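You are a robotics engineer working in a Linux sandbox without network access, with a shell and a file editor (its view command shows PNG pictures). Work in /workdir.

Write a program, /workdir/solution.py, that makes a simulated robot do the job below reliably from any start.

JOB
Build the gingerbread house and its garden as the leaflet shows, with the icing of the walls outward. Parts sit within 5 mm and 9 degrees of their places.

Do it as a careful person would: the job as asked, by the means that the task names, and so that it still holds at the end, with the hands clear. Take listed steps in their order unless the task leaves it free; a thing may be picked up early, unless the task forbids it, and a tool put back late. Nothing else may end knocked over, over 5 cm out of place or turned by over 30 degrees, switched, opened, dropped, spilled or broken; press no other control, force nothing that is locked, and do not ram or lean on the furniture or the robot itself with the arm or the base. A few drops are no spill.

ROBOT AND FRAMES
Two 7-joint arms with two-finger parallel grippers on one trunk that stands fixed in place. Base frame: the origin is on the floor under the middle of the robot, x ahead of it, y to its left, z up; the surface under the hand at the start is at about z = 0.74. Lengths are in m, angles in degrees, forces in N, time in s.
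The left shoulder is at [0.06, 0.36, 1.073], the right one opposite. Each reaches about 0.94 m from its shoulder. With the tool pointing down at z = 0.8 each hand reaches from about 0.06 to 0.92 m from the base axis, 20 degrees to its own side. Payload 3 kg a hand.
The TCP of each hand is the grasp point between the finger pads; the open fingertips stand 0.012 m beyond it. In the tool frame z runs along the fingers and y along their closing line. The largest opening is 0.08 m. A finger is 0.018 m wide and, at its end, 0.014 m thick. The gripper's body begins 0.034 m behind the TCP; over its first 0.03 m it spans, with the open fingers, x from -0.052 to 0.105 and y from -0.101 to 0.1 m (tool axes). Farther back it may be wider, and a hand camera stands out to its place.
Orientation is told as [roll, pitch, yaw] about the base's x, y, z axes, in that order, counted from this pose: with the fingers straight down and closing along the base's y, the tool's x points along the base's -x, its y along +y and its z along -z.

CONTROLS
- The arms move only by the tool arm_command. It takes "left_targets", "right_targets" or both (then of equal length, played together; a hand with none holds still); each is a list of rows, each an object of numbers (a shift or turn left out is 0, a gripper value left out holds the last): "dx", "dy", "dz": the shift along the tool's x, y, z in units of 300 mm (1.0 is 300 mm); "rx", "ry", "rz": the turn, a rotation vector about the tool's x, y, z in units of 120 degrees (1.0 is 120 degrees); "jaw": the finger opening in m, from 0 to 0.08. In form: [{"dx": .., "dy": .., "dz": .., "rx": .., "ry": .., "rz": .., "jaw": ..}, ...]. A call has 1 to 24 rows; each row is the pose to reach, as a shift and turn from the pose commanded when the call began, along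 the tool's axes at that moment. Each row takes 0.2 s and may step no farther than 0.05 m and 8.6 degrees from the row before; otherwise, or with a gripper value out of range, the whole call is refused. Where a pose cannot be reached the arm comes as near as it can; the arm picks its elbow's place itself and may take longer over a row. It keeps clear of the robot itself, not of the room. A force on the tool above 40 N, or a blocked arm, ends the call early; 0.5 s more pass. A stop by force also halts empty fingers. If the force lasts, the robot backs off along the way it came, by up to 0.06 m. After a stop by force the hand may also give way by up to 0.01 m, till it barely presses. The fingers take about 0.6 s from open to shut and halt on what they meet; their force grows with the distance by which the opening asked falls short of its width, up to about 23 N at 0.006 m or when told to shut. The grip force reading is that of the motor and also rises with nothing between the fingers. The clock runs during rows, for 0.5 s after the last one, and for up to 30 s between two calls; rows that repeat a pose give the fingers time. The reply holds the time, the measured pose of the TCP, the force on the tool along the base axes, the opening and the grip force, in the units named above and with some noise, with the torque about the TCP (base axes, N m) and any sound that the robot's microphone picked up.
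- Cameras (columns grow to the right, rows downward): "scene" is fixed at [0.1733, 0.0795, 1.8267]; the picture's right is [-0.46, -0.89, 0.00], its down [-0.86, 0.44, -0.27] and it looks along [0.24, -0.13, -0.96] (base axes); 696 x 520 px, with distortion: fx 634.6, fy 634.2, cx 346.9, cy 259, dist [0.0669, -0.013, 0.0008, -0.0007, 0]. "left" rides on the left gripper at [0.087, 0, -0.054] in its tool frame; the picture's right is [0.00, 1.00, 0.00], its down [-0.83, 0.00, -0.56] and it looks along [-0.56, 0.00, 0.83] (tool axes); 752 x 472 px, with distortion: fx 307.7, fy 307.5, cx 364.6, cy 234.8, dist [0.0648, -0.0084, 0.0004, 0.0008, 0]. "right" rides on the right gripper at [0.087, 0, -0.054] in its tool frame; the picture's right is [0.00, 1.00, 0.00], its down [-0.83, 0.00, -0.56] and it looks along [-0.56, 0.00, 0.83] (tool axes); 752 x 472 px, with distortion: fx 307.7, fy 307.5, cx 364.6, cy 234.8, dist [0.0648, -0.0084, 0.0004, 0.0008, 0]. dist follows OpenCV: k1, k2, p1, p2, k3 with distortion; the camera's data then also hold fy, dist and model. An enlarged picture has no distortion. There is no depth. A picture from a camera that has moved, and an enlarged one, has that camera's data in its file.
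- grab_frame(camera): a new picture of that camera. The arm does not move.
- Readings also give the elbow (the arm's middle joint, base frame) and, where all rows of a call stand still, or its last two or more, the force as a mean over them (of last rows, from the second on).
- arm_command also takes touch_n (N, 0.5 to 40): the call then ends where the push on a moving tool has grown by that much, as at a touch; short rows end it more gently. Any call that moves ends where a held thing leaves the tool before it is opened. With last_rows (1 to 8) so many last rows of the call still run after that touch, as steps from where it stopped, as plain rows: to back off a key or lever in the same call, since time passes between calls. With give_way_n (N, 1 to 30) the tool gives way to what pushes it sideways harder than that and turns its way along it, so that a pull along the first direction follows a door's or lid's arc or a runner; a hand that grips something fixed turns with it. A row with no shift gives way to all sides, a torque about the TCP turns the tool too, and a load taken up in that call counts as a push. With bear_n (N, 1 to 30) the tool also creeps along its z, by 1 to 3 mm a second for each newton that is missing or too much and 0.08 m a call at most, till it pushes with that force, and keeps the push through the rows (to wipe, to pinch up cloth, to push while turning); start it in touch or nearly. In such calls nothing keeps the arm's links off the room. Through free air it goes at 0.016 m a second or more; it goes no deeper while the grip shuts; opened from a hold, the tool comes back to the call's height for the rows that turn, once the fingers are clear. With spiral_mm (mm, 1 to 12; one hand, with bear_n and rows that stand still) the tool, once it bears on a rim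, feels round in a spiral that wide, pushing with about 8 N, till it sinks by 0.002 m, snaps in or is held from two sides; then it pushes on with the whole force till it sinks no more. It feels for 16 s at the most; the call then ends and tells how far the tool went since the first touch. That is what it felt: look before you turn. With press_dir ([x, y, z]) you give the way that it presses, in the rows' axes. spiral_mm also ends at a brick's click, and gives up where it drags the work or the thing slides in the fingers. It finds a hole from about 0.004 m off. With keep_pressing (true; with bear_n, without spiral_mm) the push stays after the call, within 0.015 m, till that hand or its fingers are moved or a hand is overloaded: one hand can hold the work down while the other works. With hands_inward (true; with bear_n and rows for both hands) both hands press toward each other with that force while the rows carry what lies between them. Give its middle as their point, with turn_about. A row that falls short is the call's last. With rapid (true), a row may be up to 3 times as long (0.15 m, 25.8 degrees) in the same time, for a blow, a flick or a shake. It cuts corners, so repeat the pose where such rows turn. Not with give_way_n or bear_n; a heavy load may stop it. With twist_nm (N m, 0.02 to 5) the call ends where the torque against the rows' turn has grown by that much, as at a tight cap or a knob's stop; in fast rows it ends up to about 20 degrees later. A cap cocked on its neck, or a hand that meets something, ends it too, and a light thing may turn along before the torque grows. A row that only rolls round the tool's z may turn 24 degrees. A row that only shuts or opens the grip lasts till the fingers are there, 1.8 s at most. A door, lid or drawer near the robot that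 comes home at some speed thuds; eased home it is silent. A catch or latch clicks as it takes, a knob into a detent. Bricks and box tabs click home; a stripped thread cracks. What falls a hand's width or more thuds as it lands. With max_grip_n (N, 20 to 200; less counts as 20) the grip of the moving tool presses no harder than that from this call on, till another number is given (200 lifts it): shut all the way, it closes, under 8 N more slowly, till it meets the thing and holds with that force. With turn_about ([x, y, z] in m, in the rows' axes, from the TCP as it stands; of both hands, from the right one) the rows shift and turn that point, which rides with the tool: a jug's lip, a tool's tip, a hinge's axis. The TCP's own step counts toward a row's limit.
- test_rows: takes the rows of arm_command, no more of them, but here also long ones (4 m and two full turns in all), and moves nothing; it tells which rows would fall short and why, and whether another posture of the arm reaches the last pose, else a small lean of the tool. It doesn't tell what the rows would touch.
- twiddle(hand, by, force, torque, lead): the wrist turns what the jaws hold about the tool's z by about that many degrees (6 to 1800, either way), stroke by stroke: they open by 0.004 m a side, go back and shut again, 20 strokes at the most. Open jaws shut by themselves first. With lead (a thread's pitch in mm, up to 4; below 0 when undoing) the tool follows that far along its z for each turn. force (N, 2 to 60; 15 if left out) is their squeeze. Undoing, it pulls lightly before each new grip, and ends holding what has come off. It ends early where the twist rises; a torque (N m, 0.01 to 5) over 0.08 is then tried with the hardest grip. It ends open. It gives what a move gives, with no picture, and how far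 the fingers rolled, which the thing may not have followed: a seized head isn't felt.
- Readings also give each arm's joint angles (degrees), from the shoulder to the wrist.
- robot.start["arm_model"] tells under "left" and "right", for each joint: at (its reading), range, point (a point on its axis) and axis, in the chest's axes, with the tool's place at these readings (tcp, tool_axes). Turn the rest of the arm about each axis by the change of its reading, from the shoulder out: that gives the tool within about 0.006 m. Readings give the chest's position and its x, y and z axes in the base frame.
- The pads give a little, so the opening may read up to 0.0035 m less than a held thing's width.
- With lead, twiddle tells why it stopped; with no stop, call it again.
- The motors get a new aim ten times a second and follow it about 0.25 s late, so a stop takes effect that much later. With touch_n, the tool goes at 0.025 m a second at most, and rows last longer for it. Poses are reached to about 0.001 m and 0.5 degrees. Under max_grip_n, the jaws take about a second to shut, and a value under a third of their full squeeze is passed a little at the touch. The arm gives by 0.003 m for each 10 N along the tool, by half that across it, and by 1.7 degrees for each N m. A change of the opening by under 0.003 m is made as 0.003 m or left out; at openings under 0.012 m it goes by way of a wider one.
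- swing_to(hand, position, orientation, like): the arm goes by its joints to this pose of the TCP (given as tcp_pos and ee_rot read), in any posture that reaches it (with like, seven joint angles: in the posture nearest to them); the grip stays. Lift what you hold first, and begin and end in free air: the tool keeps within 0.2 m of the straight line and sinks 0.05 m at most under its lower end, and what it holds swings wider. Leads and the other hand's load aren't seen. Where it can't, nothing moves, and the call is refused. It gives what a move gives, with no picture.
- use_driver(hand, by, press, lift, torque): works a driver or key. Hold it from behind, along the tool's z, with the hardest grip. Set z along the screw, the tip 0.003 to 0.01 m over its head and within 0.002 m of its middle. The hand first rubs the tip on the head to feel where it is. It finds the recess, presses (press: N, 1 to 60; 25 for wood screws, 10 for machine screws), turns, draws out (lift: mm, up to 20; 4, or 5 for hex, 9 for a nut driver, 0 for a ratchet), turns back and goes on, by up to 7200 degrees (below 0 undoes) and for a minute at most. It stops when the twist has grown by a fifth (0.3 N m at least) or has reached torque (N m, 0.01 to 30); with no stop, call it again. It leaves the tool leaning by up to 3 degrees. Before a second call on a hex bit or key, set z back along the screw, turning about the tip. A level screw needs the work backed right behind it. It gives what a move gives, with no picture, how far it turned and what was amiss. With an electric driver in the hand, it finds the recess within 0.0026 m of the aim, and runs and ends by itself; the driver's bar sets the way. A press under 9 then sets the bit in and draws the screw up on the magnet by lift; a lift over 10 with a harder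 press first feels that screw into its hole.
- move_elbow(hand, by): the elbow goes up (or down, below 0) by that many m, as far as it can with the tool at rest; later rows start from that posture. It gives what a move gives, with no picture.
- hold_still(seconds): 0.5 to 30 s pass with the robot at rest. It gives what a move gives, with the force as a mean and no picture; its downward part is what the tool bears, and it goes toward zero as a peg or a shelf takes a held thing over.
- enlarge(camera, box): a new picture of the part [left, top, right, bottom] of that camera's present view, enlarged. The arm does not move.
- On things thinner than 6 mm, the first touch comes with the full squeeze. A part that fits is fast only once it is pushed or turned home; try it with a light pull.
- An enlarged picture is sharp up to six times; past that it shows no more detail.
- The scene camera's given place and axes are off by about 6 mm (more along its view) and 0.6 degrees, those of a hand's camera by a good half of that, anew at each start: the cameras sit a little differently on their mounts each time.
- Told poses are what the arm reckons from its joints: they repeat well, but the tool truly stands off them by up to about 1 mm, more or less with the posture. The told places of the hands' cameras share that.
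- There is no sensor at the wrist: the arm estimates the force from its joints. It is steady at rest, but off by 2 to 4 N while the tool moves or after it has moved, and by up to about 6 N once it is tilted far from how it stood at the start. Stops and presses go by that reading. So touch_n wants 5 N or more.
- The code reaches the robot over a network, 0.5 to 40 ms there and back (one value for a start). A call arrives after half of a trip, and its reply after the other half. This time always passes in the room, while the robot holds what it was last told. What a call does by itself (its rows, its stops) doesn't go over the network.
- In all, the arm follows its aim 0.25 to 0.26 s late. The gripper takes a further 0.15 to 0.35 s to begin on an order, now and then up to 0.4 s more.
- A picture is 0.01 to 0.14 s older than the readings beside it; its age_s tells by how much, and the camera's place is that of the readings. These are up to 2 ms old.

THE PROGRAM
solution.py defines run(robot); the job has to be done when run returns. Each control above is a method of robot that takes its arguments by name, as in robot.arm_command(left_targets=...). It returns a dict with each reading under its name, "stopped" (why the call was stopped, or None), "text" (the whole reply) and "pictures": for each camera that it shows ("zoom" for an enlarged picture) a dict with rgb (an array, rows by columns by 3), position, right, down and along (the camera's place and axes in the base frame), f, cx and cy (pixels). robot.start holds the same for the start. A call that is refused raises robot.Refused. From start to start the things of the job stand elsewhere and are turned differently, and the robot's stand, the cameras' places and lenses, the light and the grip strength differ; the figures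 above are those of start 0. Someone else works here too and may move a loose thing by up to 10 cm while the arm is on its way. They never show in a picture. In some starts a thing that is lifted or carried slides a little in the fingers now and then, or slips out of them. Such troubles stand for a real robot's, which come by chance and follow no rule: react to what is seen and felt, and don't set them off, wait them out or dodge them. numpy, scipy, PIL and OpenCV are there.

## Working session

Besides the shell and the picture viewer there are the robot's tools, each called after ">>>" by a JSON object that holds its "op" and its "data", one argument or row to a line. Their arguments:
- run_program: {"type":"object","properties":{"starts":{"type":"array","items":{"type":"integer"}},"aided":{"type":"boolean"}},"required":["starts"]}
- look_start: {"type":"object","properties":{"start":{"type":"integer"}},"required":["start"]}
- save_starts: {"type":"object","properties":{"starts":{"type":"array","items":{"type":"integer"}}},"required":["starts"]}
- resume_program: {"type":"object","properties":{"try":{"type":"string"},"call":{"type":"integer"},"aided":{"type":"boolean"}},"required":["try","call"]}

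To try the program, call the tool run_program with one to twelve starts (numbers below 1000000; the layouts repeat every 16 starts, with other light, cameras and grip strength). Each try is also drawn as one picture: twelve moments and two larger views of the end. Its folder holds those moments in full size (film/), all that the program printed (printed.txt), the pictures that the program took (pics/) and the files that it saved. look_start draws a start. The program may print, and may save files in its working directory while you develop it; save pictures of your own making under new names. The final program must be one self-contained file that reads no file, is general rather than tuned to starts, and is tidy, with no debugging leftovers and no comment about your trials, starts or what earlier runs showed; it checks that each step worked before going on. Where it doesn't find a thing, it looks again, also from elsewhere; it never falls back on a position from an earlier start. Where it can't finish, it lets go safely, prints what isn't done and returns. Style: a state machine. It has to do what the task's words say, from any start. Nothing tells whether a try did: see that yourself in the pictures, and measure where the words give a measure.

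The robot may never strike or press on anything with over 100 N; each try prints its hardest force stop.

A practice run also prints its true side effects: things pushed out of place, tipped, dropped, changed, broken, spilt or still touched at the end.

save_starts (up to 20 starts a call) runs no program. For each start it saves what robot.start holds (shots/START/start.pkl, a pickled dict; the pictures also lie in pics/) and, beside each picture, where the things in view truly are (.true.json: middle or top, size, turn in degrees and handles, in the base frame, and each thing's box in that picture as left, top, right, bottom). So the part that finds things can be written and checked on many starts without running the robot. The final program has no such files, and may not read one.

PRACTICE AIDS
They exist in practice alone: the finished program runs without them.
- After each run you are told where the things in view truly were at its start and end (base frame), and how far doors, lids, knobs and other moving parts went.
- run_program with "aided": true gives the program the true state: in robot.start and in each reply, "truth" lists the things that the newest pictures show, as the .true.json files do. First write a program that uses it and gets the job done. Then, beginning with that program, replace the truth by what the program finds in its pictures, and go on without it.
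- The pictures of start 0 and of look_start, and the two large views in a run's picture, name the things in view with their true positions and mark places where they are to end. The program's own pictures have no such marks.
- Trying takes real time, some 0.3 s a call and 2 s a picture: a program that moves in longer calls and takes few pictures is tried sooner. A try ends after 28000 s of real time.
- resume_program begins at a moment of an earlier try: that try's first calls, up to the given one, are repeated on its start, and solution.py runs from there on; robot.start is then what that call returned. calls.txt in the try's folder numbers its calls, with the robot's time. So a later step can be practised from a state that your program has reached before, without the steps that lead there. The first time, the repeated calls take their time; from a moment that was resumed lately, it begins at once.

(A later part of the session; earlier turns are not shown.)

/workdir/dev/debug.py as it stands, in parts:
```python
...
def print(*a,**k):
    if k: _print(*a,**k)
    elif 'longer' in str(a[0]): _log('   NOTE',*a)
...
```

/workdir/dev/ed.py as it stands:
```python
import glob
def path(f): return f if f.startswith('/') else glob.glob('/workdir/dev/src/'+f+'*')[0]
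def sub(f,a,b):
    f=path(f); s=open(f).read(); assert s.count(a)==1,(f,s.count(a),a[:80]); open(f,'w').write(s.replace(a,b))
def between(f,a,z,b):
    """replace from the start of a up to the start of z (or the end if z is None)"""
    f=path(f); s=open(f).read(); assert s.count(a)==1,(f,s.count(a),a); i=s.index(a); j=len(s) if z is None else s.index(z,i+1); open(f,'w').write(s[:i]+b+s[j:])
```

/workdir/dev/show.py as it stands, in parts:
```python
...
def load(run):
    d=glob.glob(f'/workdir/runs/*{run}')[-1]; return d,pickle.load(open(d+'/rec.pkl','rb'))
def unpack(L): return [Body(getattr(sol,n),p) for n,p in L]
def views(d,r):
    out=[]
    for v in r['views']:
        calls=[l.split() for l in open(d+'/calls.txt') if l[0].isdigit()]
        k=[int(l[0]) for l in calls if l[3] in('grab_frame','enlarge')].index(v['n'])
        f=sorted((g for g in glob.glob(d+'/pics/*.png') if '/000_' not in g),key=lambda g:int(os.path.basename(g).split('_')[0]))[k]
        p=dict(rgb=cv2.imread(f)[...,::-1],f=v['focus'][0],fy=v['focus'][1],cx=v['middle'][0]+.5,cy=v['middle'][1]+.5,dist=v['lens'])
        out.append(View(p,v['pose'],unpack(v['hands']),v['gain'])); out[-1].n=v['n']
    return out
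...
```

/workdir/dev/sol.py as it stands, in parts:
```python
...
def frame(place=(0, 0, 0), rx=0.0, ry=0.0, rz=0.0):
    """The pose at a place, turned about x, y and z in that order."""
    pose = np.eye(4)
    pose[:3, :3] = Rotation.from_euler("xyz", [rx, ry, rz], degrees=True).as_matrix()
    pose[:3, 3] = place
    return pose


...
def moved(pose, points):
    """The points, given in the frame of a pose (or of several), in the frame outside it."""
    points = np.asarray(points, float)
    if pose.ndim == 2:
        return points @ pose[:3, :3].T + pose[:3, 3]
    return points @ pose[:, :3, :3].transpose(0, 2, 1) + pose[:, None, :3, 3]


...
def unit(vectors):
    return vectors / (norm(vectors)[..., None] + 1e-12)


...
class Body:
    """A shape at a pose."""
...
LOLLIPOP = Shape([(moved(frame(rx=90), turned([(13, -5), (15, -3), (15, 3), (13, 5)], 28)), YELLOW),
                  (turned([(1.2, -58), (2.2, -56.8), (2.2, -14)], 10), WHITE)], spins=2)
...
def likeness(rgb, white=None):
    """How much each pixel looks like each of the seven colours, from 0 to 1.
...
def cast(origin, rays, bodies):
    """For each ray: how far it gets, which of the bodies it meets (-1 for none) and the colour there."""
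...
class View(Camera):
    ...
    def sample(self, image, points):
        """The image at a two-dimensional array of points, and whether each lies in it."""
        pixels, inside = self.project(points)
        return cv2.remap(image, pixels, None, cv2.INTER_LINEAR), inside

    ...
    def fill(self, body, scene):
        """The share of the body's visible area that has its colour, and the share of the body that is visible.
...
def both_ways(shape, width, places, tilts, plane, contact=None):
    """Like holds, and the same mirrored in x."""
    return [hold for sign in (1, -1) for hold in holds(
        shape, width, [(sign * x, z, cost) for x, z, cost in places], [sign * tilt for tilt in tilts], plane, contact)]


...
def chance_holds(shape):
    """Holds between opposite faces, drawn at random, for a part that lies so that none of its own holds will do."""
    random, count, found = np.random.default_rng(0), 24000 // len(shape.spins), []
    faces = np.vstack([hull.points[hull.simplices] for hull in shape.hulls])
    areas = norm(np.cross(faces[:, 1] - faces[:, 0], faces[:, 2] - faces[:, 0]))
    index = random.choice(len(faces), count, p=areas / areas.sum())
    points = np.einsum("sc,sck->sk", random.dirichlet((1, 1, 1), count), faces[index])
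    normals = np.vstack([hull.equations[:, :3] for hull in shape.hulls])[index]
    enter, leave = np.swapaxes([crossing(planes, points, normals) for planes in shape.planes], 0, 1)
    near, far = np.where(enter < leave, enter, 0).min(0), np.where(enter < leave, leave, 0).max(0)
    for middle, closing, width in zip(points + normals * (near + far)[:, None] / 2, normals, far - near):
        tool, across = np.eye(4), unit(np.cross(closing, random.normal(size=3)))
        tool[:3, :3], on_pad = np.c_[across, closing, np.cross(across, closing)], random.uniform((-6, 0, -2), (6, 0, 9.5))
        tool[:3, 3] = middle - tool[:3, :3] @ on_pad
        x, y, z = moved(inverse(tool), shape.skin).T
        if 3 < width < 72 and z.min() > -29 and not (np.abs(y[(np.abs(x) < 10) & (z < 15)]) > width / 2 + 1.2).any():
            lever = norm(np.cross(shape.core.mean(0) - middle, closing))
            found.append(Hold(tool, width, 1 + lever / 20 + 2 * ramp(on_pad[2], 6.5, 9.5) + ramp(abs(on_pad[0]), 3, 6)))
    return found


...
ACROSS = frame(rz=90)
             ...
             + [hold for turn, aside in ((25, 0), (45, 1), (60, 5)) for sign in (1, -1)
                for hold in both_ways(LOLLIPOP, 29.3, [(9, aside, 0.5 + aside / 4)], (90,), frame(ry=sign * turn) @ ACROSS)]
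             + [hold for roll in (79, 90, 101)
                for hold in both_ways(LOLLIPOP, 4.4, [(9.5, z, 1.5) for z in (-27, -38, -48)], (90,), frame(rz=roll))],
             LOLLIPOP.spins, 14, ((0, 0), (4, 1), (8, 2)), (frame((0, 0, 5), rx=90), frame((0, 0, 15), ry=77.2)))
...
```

View /workdir/pics/a.png

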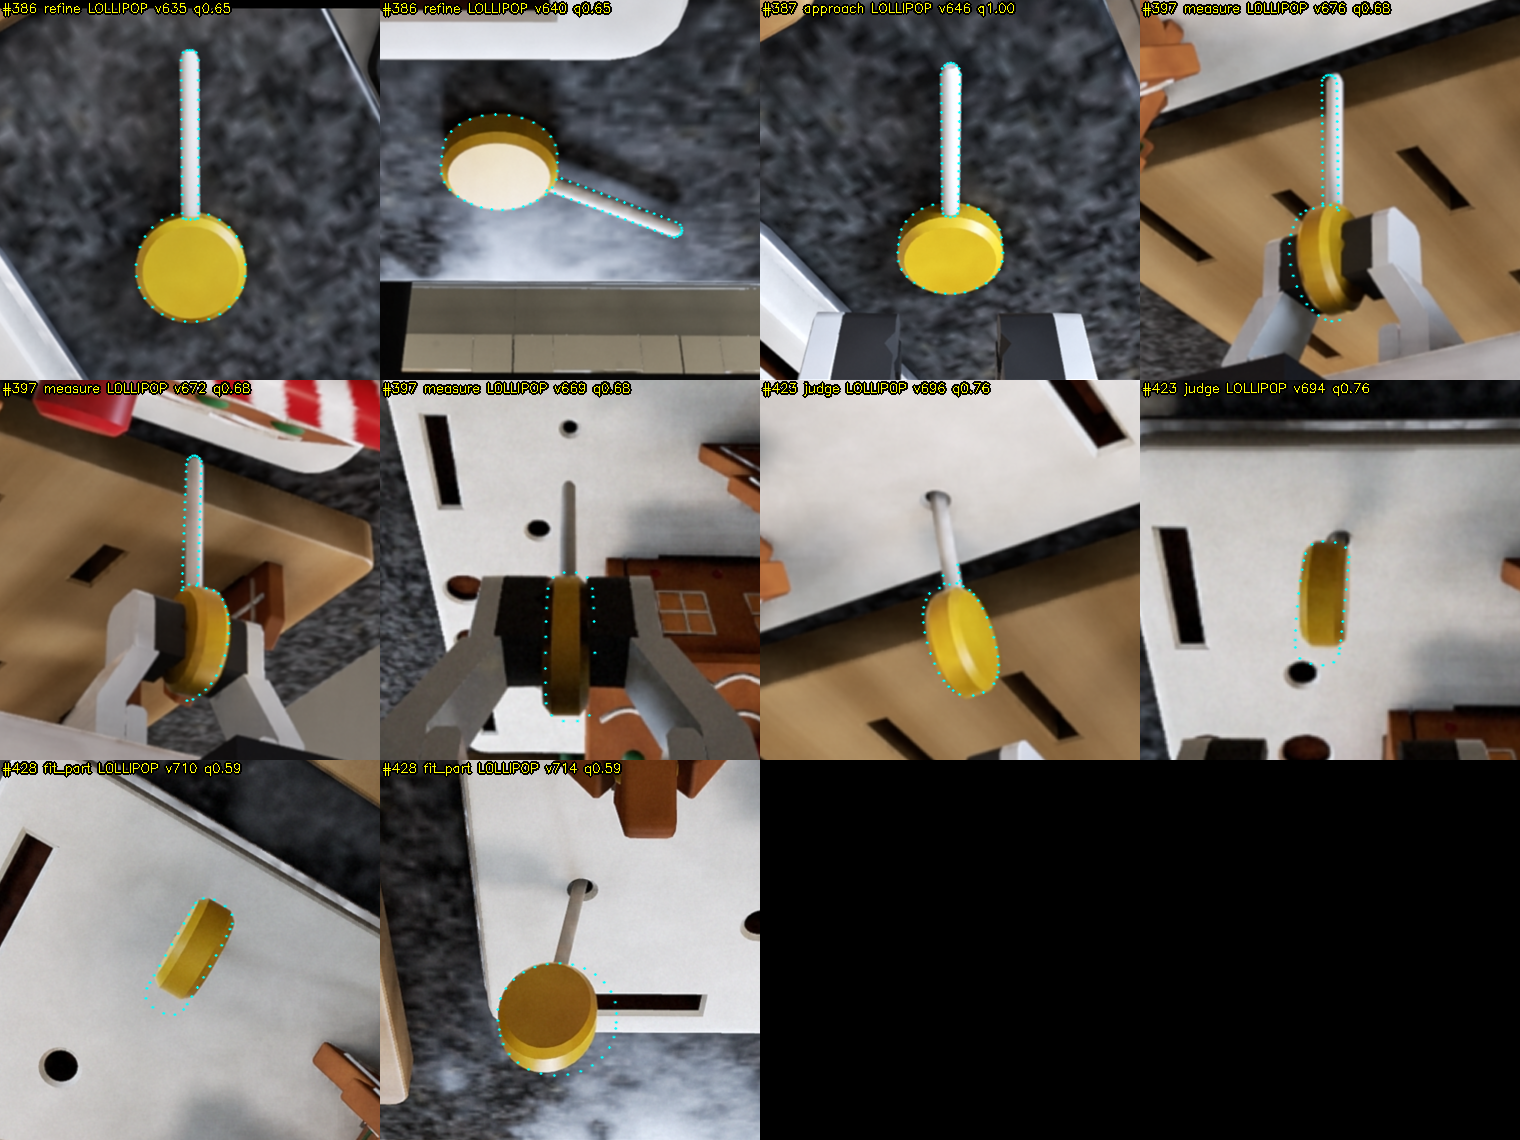

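```bash
cd /workdir; grep -c "lollipop .* w 4.4" runs/0[34]*/log.txt | grep -v ":0"; echo; grep -h "lollipop \(left\|right\) cost" runs/04[1-4]*/log.txt | awk '{print $6}' | sort | uniq -c; for s in 45 49 50 52 47; do echo == $s; grep -h "40 N" -B12 runs/044_start$s/log.txt | grep -E "STOP|NOTE|^[0-9-]" | cut -c1-220 | tail -6; done
```

```text
runs/041_start103/log.txt:1
runs/044_start44/log.txt:1
runs/044_start47/log.txt:1
runs/044_start49/log.txt:1
runs/044_start50/log.txt:1
runs/044_start51/log.txt:1
runs/044_start59/log.txt:2

     28 10
      1 10.000000009999999
      1 10.00000001
     42 29.3
      1 29.811498962157664
      8 4.4
== 45
10 STUDY call 801 clock 2686
10 PLAN call 808 clock 2729
10 DRAG call 808 clock 2729
   NOTE drag(upper tree half [24. 42.] cost 3.4 way [0. 0.] tool [694.2 361.5 766.3  -0.7 -10.3 -37.3])
   STOP 815 arm_command row 12 (left hand): the force on the tool changed by as much as was asked; the commanded pose now lies on the row's line, as far along as the tool got [array([-1.2,  1.7,  3.7]), array([-1. , -1.9
   STOP 817 arm_command row 16 (left hand): the force on the tool passed its limit at 40 N (the readings are from after the stop); the commanded pose is now the measured one [array([-0.3, -1.9,  1.1]), array([-1.4, -2.7,
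== 49
11 STUDY call 1085 clock 3736
11 PLAN call 1091 clock 3777
11 DRAG call 1091 clock 3777
   NOTE drag(lollipop [64.  0.] cost -0.8 way [0. 0.] tool [464.5 201.5 771.6  -9.4 -24.7 -78.2])
   STOP 1098 arm_command row 9 (left hand): the force on the tool changed by as much as was asked; the commanded pose now lies on the row's line, as far along as the tool got [array([-1. , -2.2,  2. ]), array([ 2. ,  0.2
   STOP 1100 arm_command row 12 (left hand): the force on the tool passed its limit at 40 N (the readings are from after the stop); the commanded pose is now the measured one [array([-1.5, -1.6,  2.1]), array([ 2.8,  1.3
== 50
13 CHOOSE call 1035 clock 3459
13 STUDY call 1035 clock 3459
13 PLAN call 1043 clock 3506
13 DRAG call 1043 clock 3506
   NOTE drag(candy cane [-135.   49.] cost -5.4 way [0. 0.] tool [ 516.8 -255.8  778.3    0.6   -0.    80.6])
   STOP 1051 arm_command row 1 (right hand): the force on the tool passed its limit at 40 N (the readings are from after the stop); the commanded pose is now the measured one [array([-0.5,  0.9, -0.6]), array([ 0.9,  2.7
== 52
== 47
```

```bash
cd /workdir; python - <<'E'
import sys; sys.path.insert(0,'dev')
from ed import *
import os; os.chdir('dev')
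sub('40','''(90,), frame(ry=sign * turn) @ ACROSS)]
             + [hold for roll in (79, 90, 101)
                for hold in both_ways(LOLLIPOP, 4.4, [(9.5, z, 1.5) for z in (-27, -38, -48)], (90,), frame(rz=roll))],''','''(90,), frame(ry=sign * turn) @ ACROSS)],''')
sub('40','if 3 < width < 72 and','if 7 < width < 72 and')
E
echo; awk '/^-1 INSPECT/{f=1} /^[0-9]+ CHOOSE/{f=0} f' runs/044_start52/log.txt | grep -v "anchor" | cut -c1-260 | head -24; sed -n '/^15[34][0-9] /p' runs/044_start52/calls.txt | tr '\n' ';' | cut -c1-700; echo; awk '/^-1 INSPECT/{f=1} /^[0-9]+ CHOOSE/{f=0} f' runs/044_start44/log.txt | grep -v "anchor" | cut -c1-200 | head -24
```

```text
-1 INSPECT call 1540 clock 5183
   SETBACK the right hand was held up
   cpu 6.3
-1 RECOVER call 1544 clock 5208
-1 INSPECT call 1544 clock 5208
   #834 follow BASE v[1550, 1553, 1556, 1559] q=0.92/0.82 s313 d=[ 1.  -1.8 -0.4  0.  -0.   0.1] T [0.8 0.5 0.8] 0
   #839 judge GABLE v[1550, 1553, 1556, 1559] q=0.64/0.60 s100 d=[ 0.3  0.2  0.1 -0.9 -0.2  0.9] T [-0.2 -0.5  0.1] 0
   #840 judge GABLE v[1550, 1553, 1556, 1559] q=0.63/0.52 s99 d=[ 0.5  0.2  0.1 -1.7 -0.   0.8] T [-0.5 -0.1  0.1] 0
   #841 judge GABLE v[1550, 1553, 1556, 1559] q=0.34/0.61 s37 d=[ 0.7 -1.8  2.   0.2 -0.5 -0.2] T [ 4.1 -0.4 -1.7] 7
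   #842 judge GABLE v[1550, 1553, 1556, 1559] q=0.64/0.97 s83 d=[ 1.3 -1.6  1.8  6.3 -0.9 -0.4] T [ 0.8 -0.1 -1.2] 7
   #845 judge GABLE v[1568, 1565] q=0.49/0.47 s74 d=[ 0.7 -0.6  0.5  1.2 -0.2  0. ] T [ 4.6 -0.7 -0.1] 7
   #846 judge GABLE v[1568, 1565] q=0.74/0.71 s113 d=[ 0.5  0.2 -0.2  5.8  0.3  0.6] T [ 3.1 -0.7  0.8] 7
   #847 judge UPPER_TREE v[1550, 1553, 1556, 1559] q=0.72/0.81 s161 d=[-0.6  0.1 -0.  -0.3  0.   0.4] T [-0.3 -0.8  0.2] 0
   #848 judge UPPER_TREE v[1550, 1553, 1556, 1559] q=0.75/0.81 s162 d=[-0.6  0.1 -0.3 -0.6  0.   0.6] T [-0.3 -0.9  0.4] 0
   #849 judge UPPER_TREE v[1550, 1553, 1556, 1559] q=0.89/0.45 s180 d=[ 0.3 -0.6 -0.5 -0.  -0.2 -1.2] T [0.1 0.3 0.4] 0
   #850 judge UPPER_TREE v[1550, 1553, 1556, 1559] q=0.89/0.47 s179 d=[ 0.4 -0.8 -0.5 -0.  -0.2 -1.3] T [0.1 0.5 0.5] 0
   #851 judge WALL v[1550, 1553, 1556, 1559] q=0.60/0.60 s21 d=[-0.   0.7  1.   0.3  0.1 -0.3] T [0.2 1.  0.2] 0
   #852 judge WALL v[1550, 1553, 1556, 1559] q=0.64/0.64 s21 d=[-0.   0.7  1.   0.5  0.2 -0.4] T [0.2 1.1 0.1] 0
   #853 judge WALL v[1550, 1553, 1556, 1559] q=0.33/0.00 s11 d=[-0.4  0.2  0.4  0.1  0.2 -0.2] T [0.4 1.1 1.2] 0
   #854 judge WALL v[1550, 1553, 1556, 1559] q=0.49/0.00 s16 d=[-3.1  3.   4.8  2.   4.9 -4.8] T [ 0.3  2.7 -4.1] 0
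   #855 judge LOWER_TREE v[1550, 1553, 1556, 1559] q=0.64/0.53 s90 d=[ 0.2 -0.5  0.8  0.3  0.1 -2. ] T [ 0.2 -0.4 -0.6] 0
   #856 judge LOWER_TREE v[1550, 1553, 1556, 1559] q=0.62/0.52 s87 d=[ 0.3 -0.6  1.3  0.6 -0.  -2.4] T [ 0.3 -0.3 -1.1] 0
   #857 judge LOWER_TREE v[1550, 1553, 1556, 1559] q=0.74/0.00 s112 d=[ 0.  -0.1 -0.1 -0.3 -0.1  0.4] T [ 1.4 -0.3 -0.3] 0
   #858 judge LOWER_TREE v[1550, 1553, 1556, 1559] q=0.75/0.00 s112 d=[ 0.  -0.2 -0.1 -0.5 -0.2  0.6] T [ 1.3 -0.4 -0.4] 0
1530 5172.1 s hold_still;1531 5172.3 s grab_frame;1532 5174.0 s hold_still;1533 5174.3 s enlarge;1534 5176.9 s arm_command;1535 5178.5 s arm_command;1536 5180.1 s arm_command;1537 5181.3 s hold_still;1538 5181.6 s grab_frame;1539 5183.2 s hold_still;1540 5183.4 s enlarge;1541 5194.3 s arm_command;1542 5203.8 s arm_command;1543 5206.7 s arm_command;1544 5208.1 s arm_command;1545 5216.1 s swing_to;1546 5218.1 s swing_to;1547 5224.3 s swing_to;1548 5227.7 s swing_to;1549 5229.0 s hold_still;

-1 INSPECT call 1659 clock 5104
   #993 follow BASE v[1664, 1668, 1671, 1675] q=0.90/0.75 s232 d=[ 0.9 -0.3  0.2 -0.  -0.  -0. ] T [1.  0.7 0. ] 0
   #998 judge GABLE v[1664, 1668, 1671, 1675] q=0.32/0.10 s57 d=[-0.7 -0.5  0.1 -0.4 -0.1  0.4] T [ 0.2 -1.   0.6] 0
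   #999 judge GABLE v[1664, 1668, 1671, 1675] q=0.33/0.14 s61 d=[-0.8 -1.2  0.1 -1.  -0.1  0.3] T [ 0.4 -1.1  0.6] 0
   #1002 judge GABLE v[1685, 1681] q=0.26/0.11 s38 d=[-0.8 -0.2 -0.4 -0.2  0.2  0.2] T [ 0.1 -0.9  1. ] 0
   #1003 judge GABLE v[1685, 1681] q=0.26/0.11 s39 d=[-0.9 -0.3 -0.3 -0.3 -0.2  0. ] T [ 0.1 -1.2  1. ] 0
   NOTE front gable: no longer in its place
   #1004 judge GABLE v[1664, 1668, 1671, 1675] q=0.55/0.83 s58 d=[-0.7 -0.1  0.2 -0.9  0.7  0.2] T [ 0.5 -1.4  0.1] 0
   #1005 judge GABLE v[1664, 1668, 1671, 1675] q=0.60/0.91 s63 d=[-1.3 -1.4  0.4 -3.   1.2  0.4] T [ 0.9 -1.3  0. ] 0
   #1006 judge UPPER_TREE v[1664, 1668, 1671, 1675] q=0.25/0.04 s46 d=[-0.3  0.7  0.   0.4  0.5 -0.7] T [ 0.2 -1.1 -0.2] 0
   #1007 judge UPPER_TREE v[1664, 1668, 1671, 1675] q=0.29/0.04 s56 d=[ 2.6  1.7  0.5  1.  -2.   2. ] T [-2.6 -2.3 -0.3] 0
   #1010 judge UPPER_TREE v[1694, 1690] q=0.69/0.66 s107 d=[-0.3  0.5 -0.  -0.1 -0.1 -0.5] T [ 0.1 -0.9 -0.4] 0
   #1011 judge UPPER_TREE v[1694, 1690] q=0.69/0.67 s108 d=[-0.3  0.7 -0.2 -0.2 -0.2 -0.5] T [ 0.1 -1.1 -0.2] 0
   #1012 judge UPPER_TREE v[1664, 1668, 1671, 1675] q=0.51/0.59 s144 d=[-1.3 -0.1 -0.8  0.2  0.9 -1.1] T [-0.6 -1.3  1.4] 0
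   #1013 judge UPPER_TREE v[1664, 1668, 1671, 1675] q=0.53/0.56 s125 d=[-0.6  1.6 -2.6  0.9  1.3 -1.8] T [-1.1 -3.   3.3] 0
   #1014 judge WALL v[1664, 1668, 1671, 1675] q=0.30/0.00 s26 d=[-0.2 -0.6 -0.5 -0.2 -0.3  0.3] T [-0.1 -0.9  0.7] 0
   #1015 judge WALL v[1664, 1668, 1671, 1675] q=0.33/0.00 s27 d=[ 7.6  0.1 -1.6  2.7 -0.5  0.6] T [ 7.7 -1.2  1.7] 0
   #1018 judge WALL v[1703, 1699] q=0.29/0.72 s35 d=[ 0.2  1.3 -0.7  0.7 -0.2  0.2] T [0.2 0.6 0.8] 0
   #1019 judge WALL v[1703, 1699] q=0.40/0.81 s31 d=[ 5.1  1.3  0.8  0.9 -7.1 -4.7] T [ 1.5  0.7 -1.7] 0
   #1020 judge WALL v[1664, 1668, 1671, 1675] q=0.03/0.00 s2 d=[-0.1 -0.2 -0.1  0.3 -0.1  0.6] T [0.2 0.4 1.1] 0
   #1021 judge WALL v[1664, 1668, 1671, 1675] q=0.04/0.01 s2 d=[ 2.7 -3.7 -3.7 -0.3 -4.1 -2.4] T [-0.7  3.5  4. ] 0
   #1024 judge WALL v[1711, 1708] q=0.15/0.52 s25 d=[ 0.7 -0.3  0.9  0.3  0.5  1.2] T [-0.9  0.4  0.1] 0
   #1025 judge WALL v[1711, 1708] q=0.30/0.72 s29 d=[-2.5 -0.5  7.2  7.7  0.6  0.4] T [ 2.   4.6 -6.2] 0
   NOTE side wall: no longer in its place
```

```bash
cd /workdir/dev; python show.py 044_start44 1002 1024 998; grep -n "def fill" -A14 src/30_vision.py
```

```text
184:    def fill(self, body, scene):
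185-        """The share of the body's visible area that has its colour, and the share of the body that is visible.
186-
187-        In glare, yellow looks like wood too.
188-        """
189-        points = moved(body.pose, body.shape.core)
190-        rays = unit(points - self.origin)
191-        _, which, colour = cast(self.origin, rays, [body] + scene + self.hands)
192-        trays = [other for other in scene if other.shape.colours[0] == WOOD]
193-        colour = in_glare(body, colour, cast(self.origin, rays, trays)[2])
194-        rgb, inside = self.sample(self.rgb, points[None])
195-        shown = inside[0] & (which == 0)
196-        ours = np.minimum((likeness(rgb, 170.0)[0] * channels(colour | WOOD * (colour == YELLOW))).sum(-1), 1)
197-        return ours[shown].sum() / max(shown.sum(), 1), shown.mean()
198-
```

View /workdir/pics/a.png

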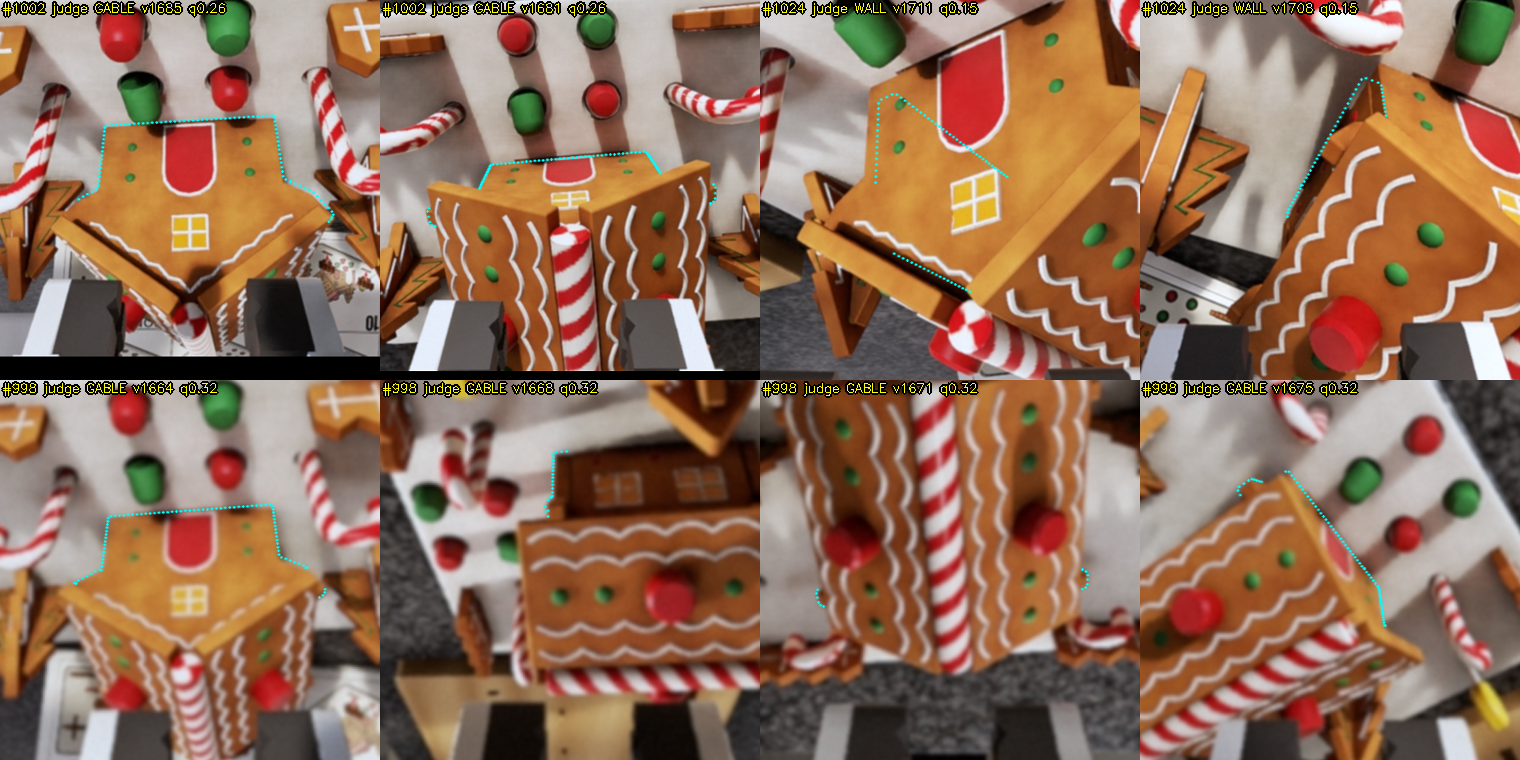

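```bash
cd /workdir/dev; sed -n 1,135p src/30_vision.py; grep -n "WOOD\b.*=\|GINGER.*=" src/20_shapes.py | head -3
```

```text
# --------------------------------------------------------------------------------------- vision

def likeness(rgb, white=None):
    """How much each pixel looks like each of the seven colours, from 0 to 1.

    Unless it is told how bright white is, white is judged against the rest of its row.
    """
    hue, sat, val = np.moveaxis(cv2.cvtColor(rgb / np.float32(255), cv2.COLOR_RGB2HSV), -1, 0)
    dull = 0.33 if white else np.clip(0.75 * sat.max(-1, keepdims=True), 0.33, 0.45)
    white = white or np.maximum(rgb.min(-1).max(-1, keepdims=True), 110)
    hue = (hue + 60) % 360 - 60
    lit = ramp(val, 0.04, 0.1)
    pale = rgb.min(-1) / white
    past_red = ramp(hue - np.minimum(5 + 14 * val, 12), -2.5, 2.5)
    past_ginger = ramp(hue - 15 * sat - 12 * val, 7.5, 13)
    past_wood = ramp(hue + 30 * sat, 56, 62) * ramp(hue + 15 * sat, 42, 47)
    past_yellow = ramp(hue, 65, 85)
    return np.stack([past_red * (1 - past_ginger) * ramp(sat, 0.3, 0.5) * lit,
                     past_ginger * (1 - past_wood) * ramp(sat, 0.2, 0.32) * ramp(val, 0.08, 0.2),
                     (1 - past_red) * ramp(hue, -25, -15) * ramp(sat, 0.22, 0.42) * ramp(val, 0.08, 0.18),
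                     past_yellow * ramp(hue, 185, 165) * ramp(sat, 0.15, 0.3) * lit,
                     past_wood * (1 - past_yellow) * ramp(sat, 0.25, 0.4) * ramp(val, 0.09, 0.17),
                     ramp(pale, 0.42, 0.68) * ramp(sat, dull, dull - 0.13),
                     ramp(pale, 0.62, 0.36)], -1).astype(np.float32)


def channels(colour):
    """The seven flags of a colour, or of each of several."""
    return (np.asarray(colour)[..., None] >> np.arange(7) & 1).astype(np.float32)


def in_glare(body, colour, behind):
    """The colours, with that of wood added to ginger on a body that faces the light, unless wood lies behind."""
    faces_up = abs(body.pose[2, np.argmin(np.ptp(body.shape.corners, axis=0))]) > 0.6
    return colour | WOOD * (faces_up & (colour == GINGER) & (behind != WOOD))


def cast(origin, rays, bodies):
    """For each ray: how far it gets, which of the bodies it meets (-1 for none) and the colour there."""
    reach, which, colour = np.full(len(rays), np.inf), np.full(len(rays), -1), np.zeros(len(rays), int)
    for index, body in enumerate(bodies):
        near = np.flatnonzero(norm(np.cross(rays, body.centre - origin)) < body.shape.radius)
        if not near.size:
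            continue
        start, ways = moved(inverse(body.pose), origin), rays[near] @ body.pose[:3, :3]
        for planes, paint in zip(body.shape.planes, body.shape.colours):
            enter, leave = crossing(planes, start, ways)
            hit = (enter < leave) & (enter > 10) & (enter < reach[near])
            reach[near[hit]], which[near[hit]], colour[near[hit]] = enter[hit], index, paint
    return reach, which, colour


def crossing(planes, starts, ways):
    """Where lines enter and leave a convex piece."""
    slope = ways @ planes[:, :3].T + 1e-9
    reach = -(starts @ planes[:, :3].T + planes[:, 3]) / slope
    return np.where(slope < 0, reach, -np.inf).max(-1), np.where(slope > 0, reach, np.inf).min(-1)


Edges = namedtuple("Edges", "point seen normal pixel expected")


class Camera:
    """A camera at a pose, with the lens told in one of its pictures and the hands that may stand in its view."""

    def __init__(self, picture, pose, hands):
        self.pose, self.hands = pose, hands
        self.focus = np.array([picture["f"], picture.get("fy", picture["f"])])
        self.middle = np.array([picture["cx"], picture["cy"]]) - 0.5
        self.lens = np.array(picture.get("dist", np.zeros(5)))[:4]
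        self.size = np.array(picture["rgb"].shape[1::-1])

    @property
    def origin(self):
        return self.pose[:3, 3]

    def project(self, points):
        """The pixels of points, and whether they lie in the picture."""
        local = moved(inverse(self.pose), points).astype(np.float32)
        depth = np.maximum(local[..., 2], 1)
        x, y = np.clip(local[..., 0] / depth, -1.6, 1.6), np.clip(local[..., 1] / depth, -1.6, 1.6)
        k1, k2, p1, p2 = self.lens.astype(np.float32)
        rr = x * x + y * y
        swell = 1 + rr * (k1 + k2 * rr)
        u = (x * swell + 2 * p1 * x * y + p2 * (rr + 2 * x * x)) * self.focus[0] + self.middle[0]
        v = (y * swell + 2 * p2 * x * y + p1 * (rr + 2 * y * y)) * self.focus[1] + self.middle[1]
        inside = (u > 0) & (v > 0) & (u < self.size[0] - 1) & (v < self.size[1] - 1) & (local[..., 2] > 10)
        return np.stack([u, v], -1).astype(np.float32), inside

    def sees(self, points, scene, margin=2.0):
        """Whether each point lies in the picture with nothing before it."""
        reach = cast(self.origin, unit(points - self.origin), scene + self.hands)[0]
        return self.project(points)[1] & (reach > norm(points - self.origin) - margin)

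    def outline(self, body, scene):
        """The samples of the body's rim that stand out against what lies behind them."""
        rim, turn = body.shape.rim, body.pose[:3, :3]
        facing = np.einsum("sfk,sk->sf", rim.faces, moved(inverse(body.pose), self.origin) - rim.point) > 0
        index = np.flatnonzero(facing[:, 0] != facing[:, 1])
        points, tangents = moved(body.pose, rim.point[index]), rim.tangent[index] @ turn.T
        normals = unit(np.cross(tangents, points - self.origin))
        normals *= np.sign((normals * (rim.outward[index] @ turn.T)).sum(1))[:, None]
        depth = norm(points - self.origin)
        aside = np.maximum(0.8, 1.5 * depth / self.focus[0])[:, None] * normals
        reach, which, behind = (values.reshape(2, -1) for values in cast(
            self.origin, unit(np.vstack([points - aside, points + aside]) - self.origin), [body] + scene + self.hands))
        colour = rim.colour[index] & ~behind[1]
        good = ((which[0] == 0) & (reach[1] > depth - 4) & (colour > 0) & self.project(points)[1]
                & (np.abs((tangents * unit(points - self.origin)).sum(1)) < 0.94))
        weight, colour = np.where(colour == rim.colour[index], 1, 0.5), in_glare(body, colour, behind[1])
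        return index[good], points[good], tangents[good], normals[good], colour[good], weight[good]

    def information(self, body, scene, point):
        """What a picture would tell about the body's shift and turn at a point, as the inverse of a covariance."""
        index, points, _, normals, _, weight = self.outline(body, scene)
        slopes = np.c_[normals, np.radians(np.cross(points - point, normals))]
        return slopes.T * weight @ slopes * min(0.3, 20 / max(len(index), 1)) / 0.5 ** 2


class View(Camera):
    """A camera with its picture."""

    def __init__(self, picture, pose, hands, gain):
        super().__init__(picture, pose, hands)
        self.rgb = cv2.GaussianBlur(picture["rgb"].astype(np.float32), (0, 0), 0.6) * np.float32(gain)
        self.maps = {}

    def sample(self, image, points):
        """The image at a two-dimensional array of points, and whether each lies in it."""
        pixels, inside = self.project(points)
        return cv2.remap(image, pixels, None, cv2.INTER_LINEAR), inside

    def tint(self, points):
5:GINGER, WOOD, RED, GREEN, YELLOW, WHITE, DARK = (1 << bit for bit in range(7))
136:    return Shape([(corners, GINGER) for corners in pieces], spins=2)
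181:RACK = Shape([(slab(110, 145, 8, -TRAY_HEIGHT), WOOD)], spacing=6)
```

```bash
cd /workdir/dev; cat > t70.py <<'E'
from show import *
d,R=load('044_start44')
for k in (1002,1024,1018):
    r=R['rec'][k]; b=Body(getattr(sol,r['name']),r['pose']); sc=unpack(r['scene'])
    for v in views(d,r):
        pts=moved(b.pose,b.shape.core); rgb,_=v.sample(v.rgb,pts[None])
        _,which,_=cast(v.origin,unit(pts-v.origin),[b]+sc+v.hands)
        print(k,v.n,np.round(v.fill(b,sc),2),likeness(rgb,170.)[0][which==0].mean(0).round(2))
E
python t70.py; awk '/^19 CHOOSE/{f=1} /^-1 INSPECT/{f=0} f' ../runs/044_start52/log.txt | grep -E "^19|NOTE|follow|STOP|fence (left|right)" | cut -c1-170 | tail -32
```

```text
1002 1685 [0.41 0.81] [0.41 0.42 0.1  0.03 0.02 0.02 0.92]
1002 1681 [0.25 0.45] [0.25 0.43 0.16 0.   0.04 0.1  0.74]
1024 1711 [0.29 0.8 ] [0.29 0.42 0.02 0.03 0.06 0.17 0.78]
1024 1708 [0.91 0.32] [0.91 0.03 0.   0.   0.   0.   0.98]
1018 1703 [0.4  0.85] [0.4  0.44 0.   0.   0.06 0.08 0.83]
1018 1699 [0.92 0.47] [0.92 0.06 0.01 0.   0.   0.   0.99]
19 PICK call 1418 clock 4826
19 CARRY call 1429 clock 4884
19 ALIGN call 1434 clock 4904
19 SEAT call 1436 clock 4906
19 RELEASE call 1438 clock 4909
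19 CHOOSE call 1441 clock 4914
19 STUDY call 1441 clock 4914
19 PLAN call 1449 clock 4929
19 DRAG call 1449 clock 4929
   NOTE push(fence [25. 21.] cost -8.6 way [0. 0.] tool [ 398.5 -290.6  775.2    0.6   -5.4 -137.1])
   #786 follow BOARD v[1468, 1472, 1475] q=0.96/1.00 s471 d=[-0.3  0.2 -0.4 -0.   0.   0. ]
19 CHOOSE call 1475 clock 5014
19 STUDY call 1475 clock 5014
19 PLAN call 1482 clock 5031
   fence left cost 13.4 w 44 hold [ -0.  -11.  -11.5  90.  -90.    0. ] gap 7 tool [ 486.4 -265.7  771.2    0.     0.2  130.4]
   NOTE relay
19 PICK call 1482 clock 5031
19 HAND_OVER call 1493 clock 5068
19 CARRY call 1503 clock 5099
19 ALIGN call 1507 clock 5113
   #790 follow BASE v[1509] q=0.66/0.66 s30 d=[ 1.5  3.8 -0.6  0.  -0.   0.1] T [-1.8  0.7  0.9] 0
19 MEASURE call 1509 clock 5115
   #797 follow BASE v[1512] q=0.69/0.69 s47 d=[-0.5 -3.  -0.5  0.  -0.  -0.4] T [ 1.1 -0.1  0.8] 0
19 ALIGN call 1521 clock 5156
   #808 follow BASE v[1523] q=0.84/0.84 s31 d=[ 0.   2.1 -0.9  0.  -0.   0.1] T [-1.   0.1  1.3] 0
19 ALIGN call 1525 clock 5164
   #815 follow BASE v[1527] q=0.68/0.68 s52 d=[ 0.7 -2.9 -0.1  0.  -0.  -0.1] T [1.9 0.6 0.5] 0
19 SEAT call 1527 clock 5165
   #822 follow BASE v[1531] q=0.57/0.59 s22 d=[-0.5 -0.1 -0.5  0.  -0.  -0.4] T [2.  0.1 0.9] 0
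19 RELEASE call 1533 clock 5174
19 VERIFY call 1536 clock 5180
   #829 follow BASE v[1538] q=0.64/0.64 s40 d=[-1.2  3.  -1.6 -0.  -0.   0.2] T [-1.1 -0.3  1.9] 0
```

```bash
cd /workdir/dev; cat > callpics.py <<'E'
"""callpics.py RUN call call ... : the raw pictures taken at (or just after) those calls"""
from show import *
d=glob.glob(f'/workdir/runs/*{sys.argv[1]}')[-1]
calls=[l.split() for l in open(d+'/calls.txt') if l[0].isdigit()]
ns=[int(l[0]) for l in calls if l[3] in('grab_frame','enlarge')]
fs=sorted((g for g in glob.glob(d+'/pics/*.png') if '/000_' not in g),key=lambda g:int(os.path.basename(g).split('_')[0]))
ims=[]
for a in sys.argv[2:]:
    k=int(np.searchsorted(ns,int(a))); im=cv2.resize(cv2.imread(fs[k]),(500,314)); cv2.putText(im,str(ns[k])+os.path.basename(fs[k]),(4,16),0,.55,(0,255,255),2); ims.append(im)
while len(ims)%3: ims.append(0*ims[0])
cv2.imwrite('/workdir/pics/a.png',np.vstack([np.hstack(ims[i:i+3]) for i in range(0,len(ims),3)]))
E
python callpics.py 044_start52 1468 1472 1509 1512 1516 1520 1538 1540 1550
```

```text
(no output)
```

View /workdir/pics/a.png

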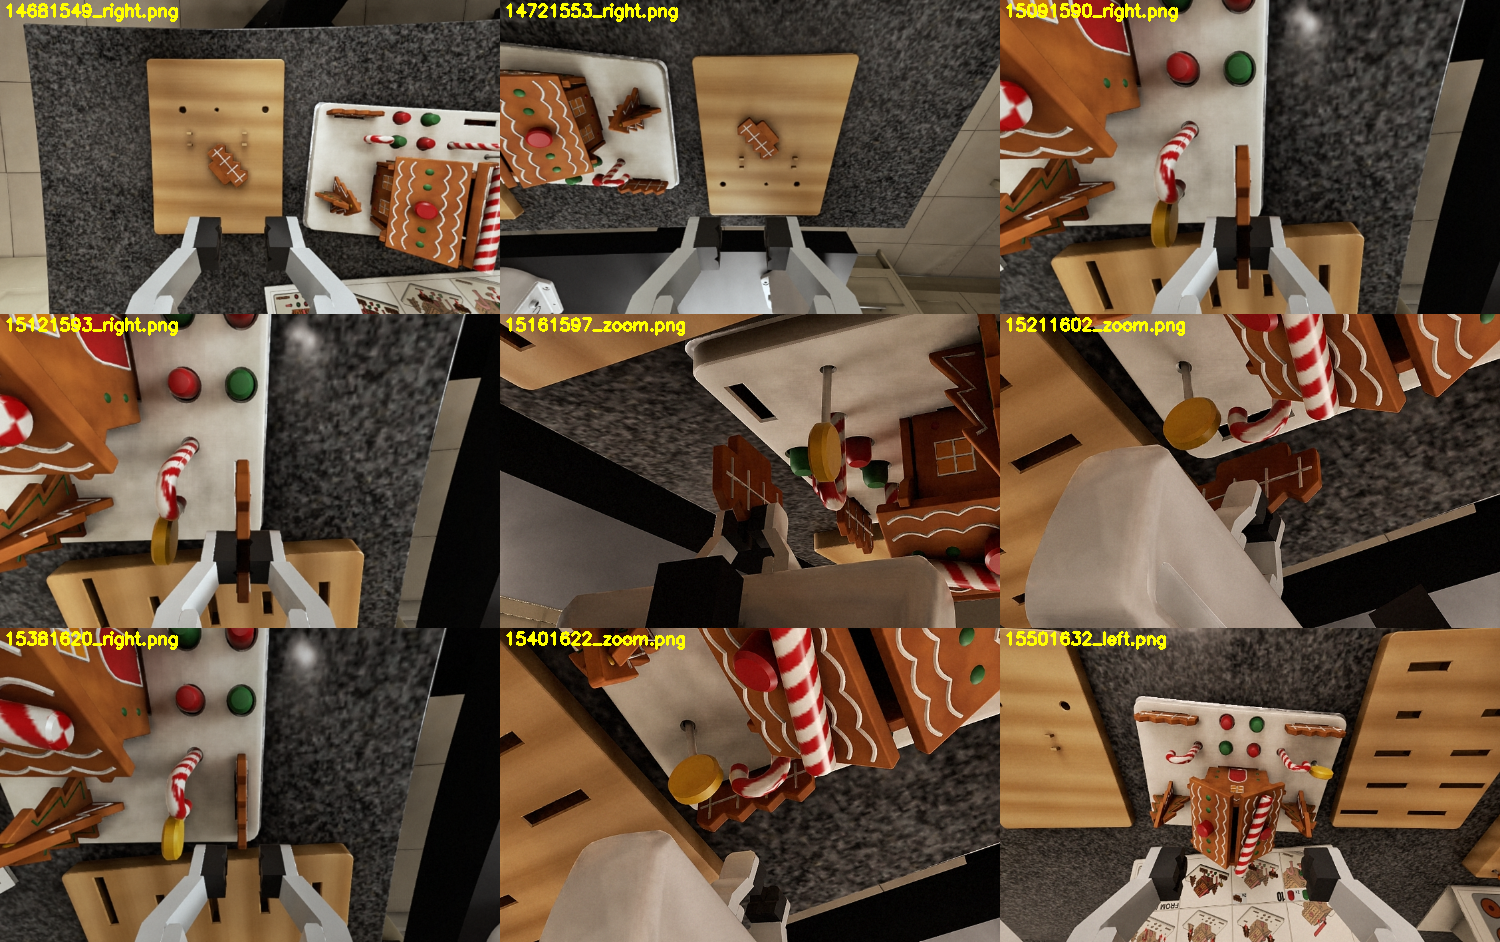

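```bash
cd /workdir/dev; grep -E "^[0-9]+ VERIFY" ../runs/044_start52/log.txt | awk '{printf "%s:%s ",$1,$4}'; python callpics.py 044_start52 450 490 600 755 865 935 975 1070 1225 1380 1397 1404
```

```text
0:107 1:140 2:169 3:208 4:348 5:378 6:435 7:460 8:495 9:601 10:638 11:756 12:865 13:934 14:977 15:1071 16:1227 17:1348 18:1373 19:1536 11:2055 11:2114 11:2173 
```

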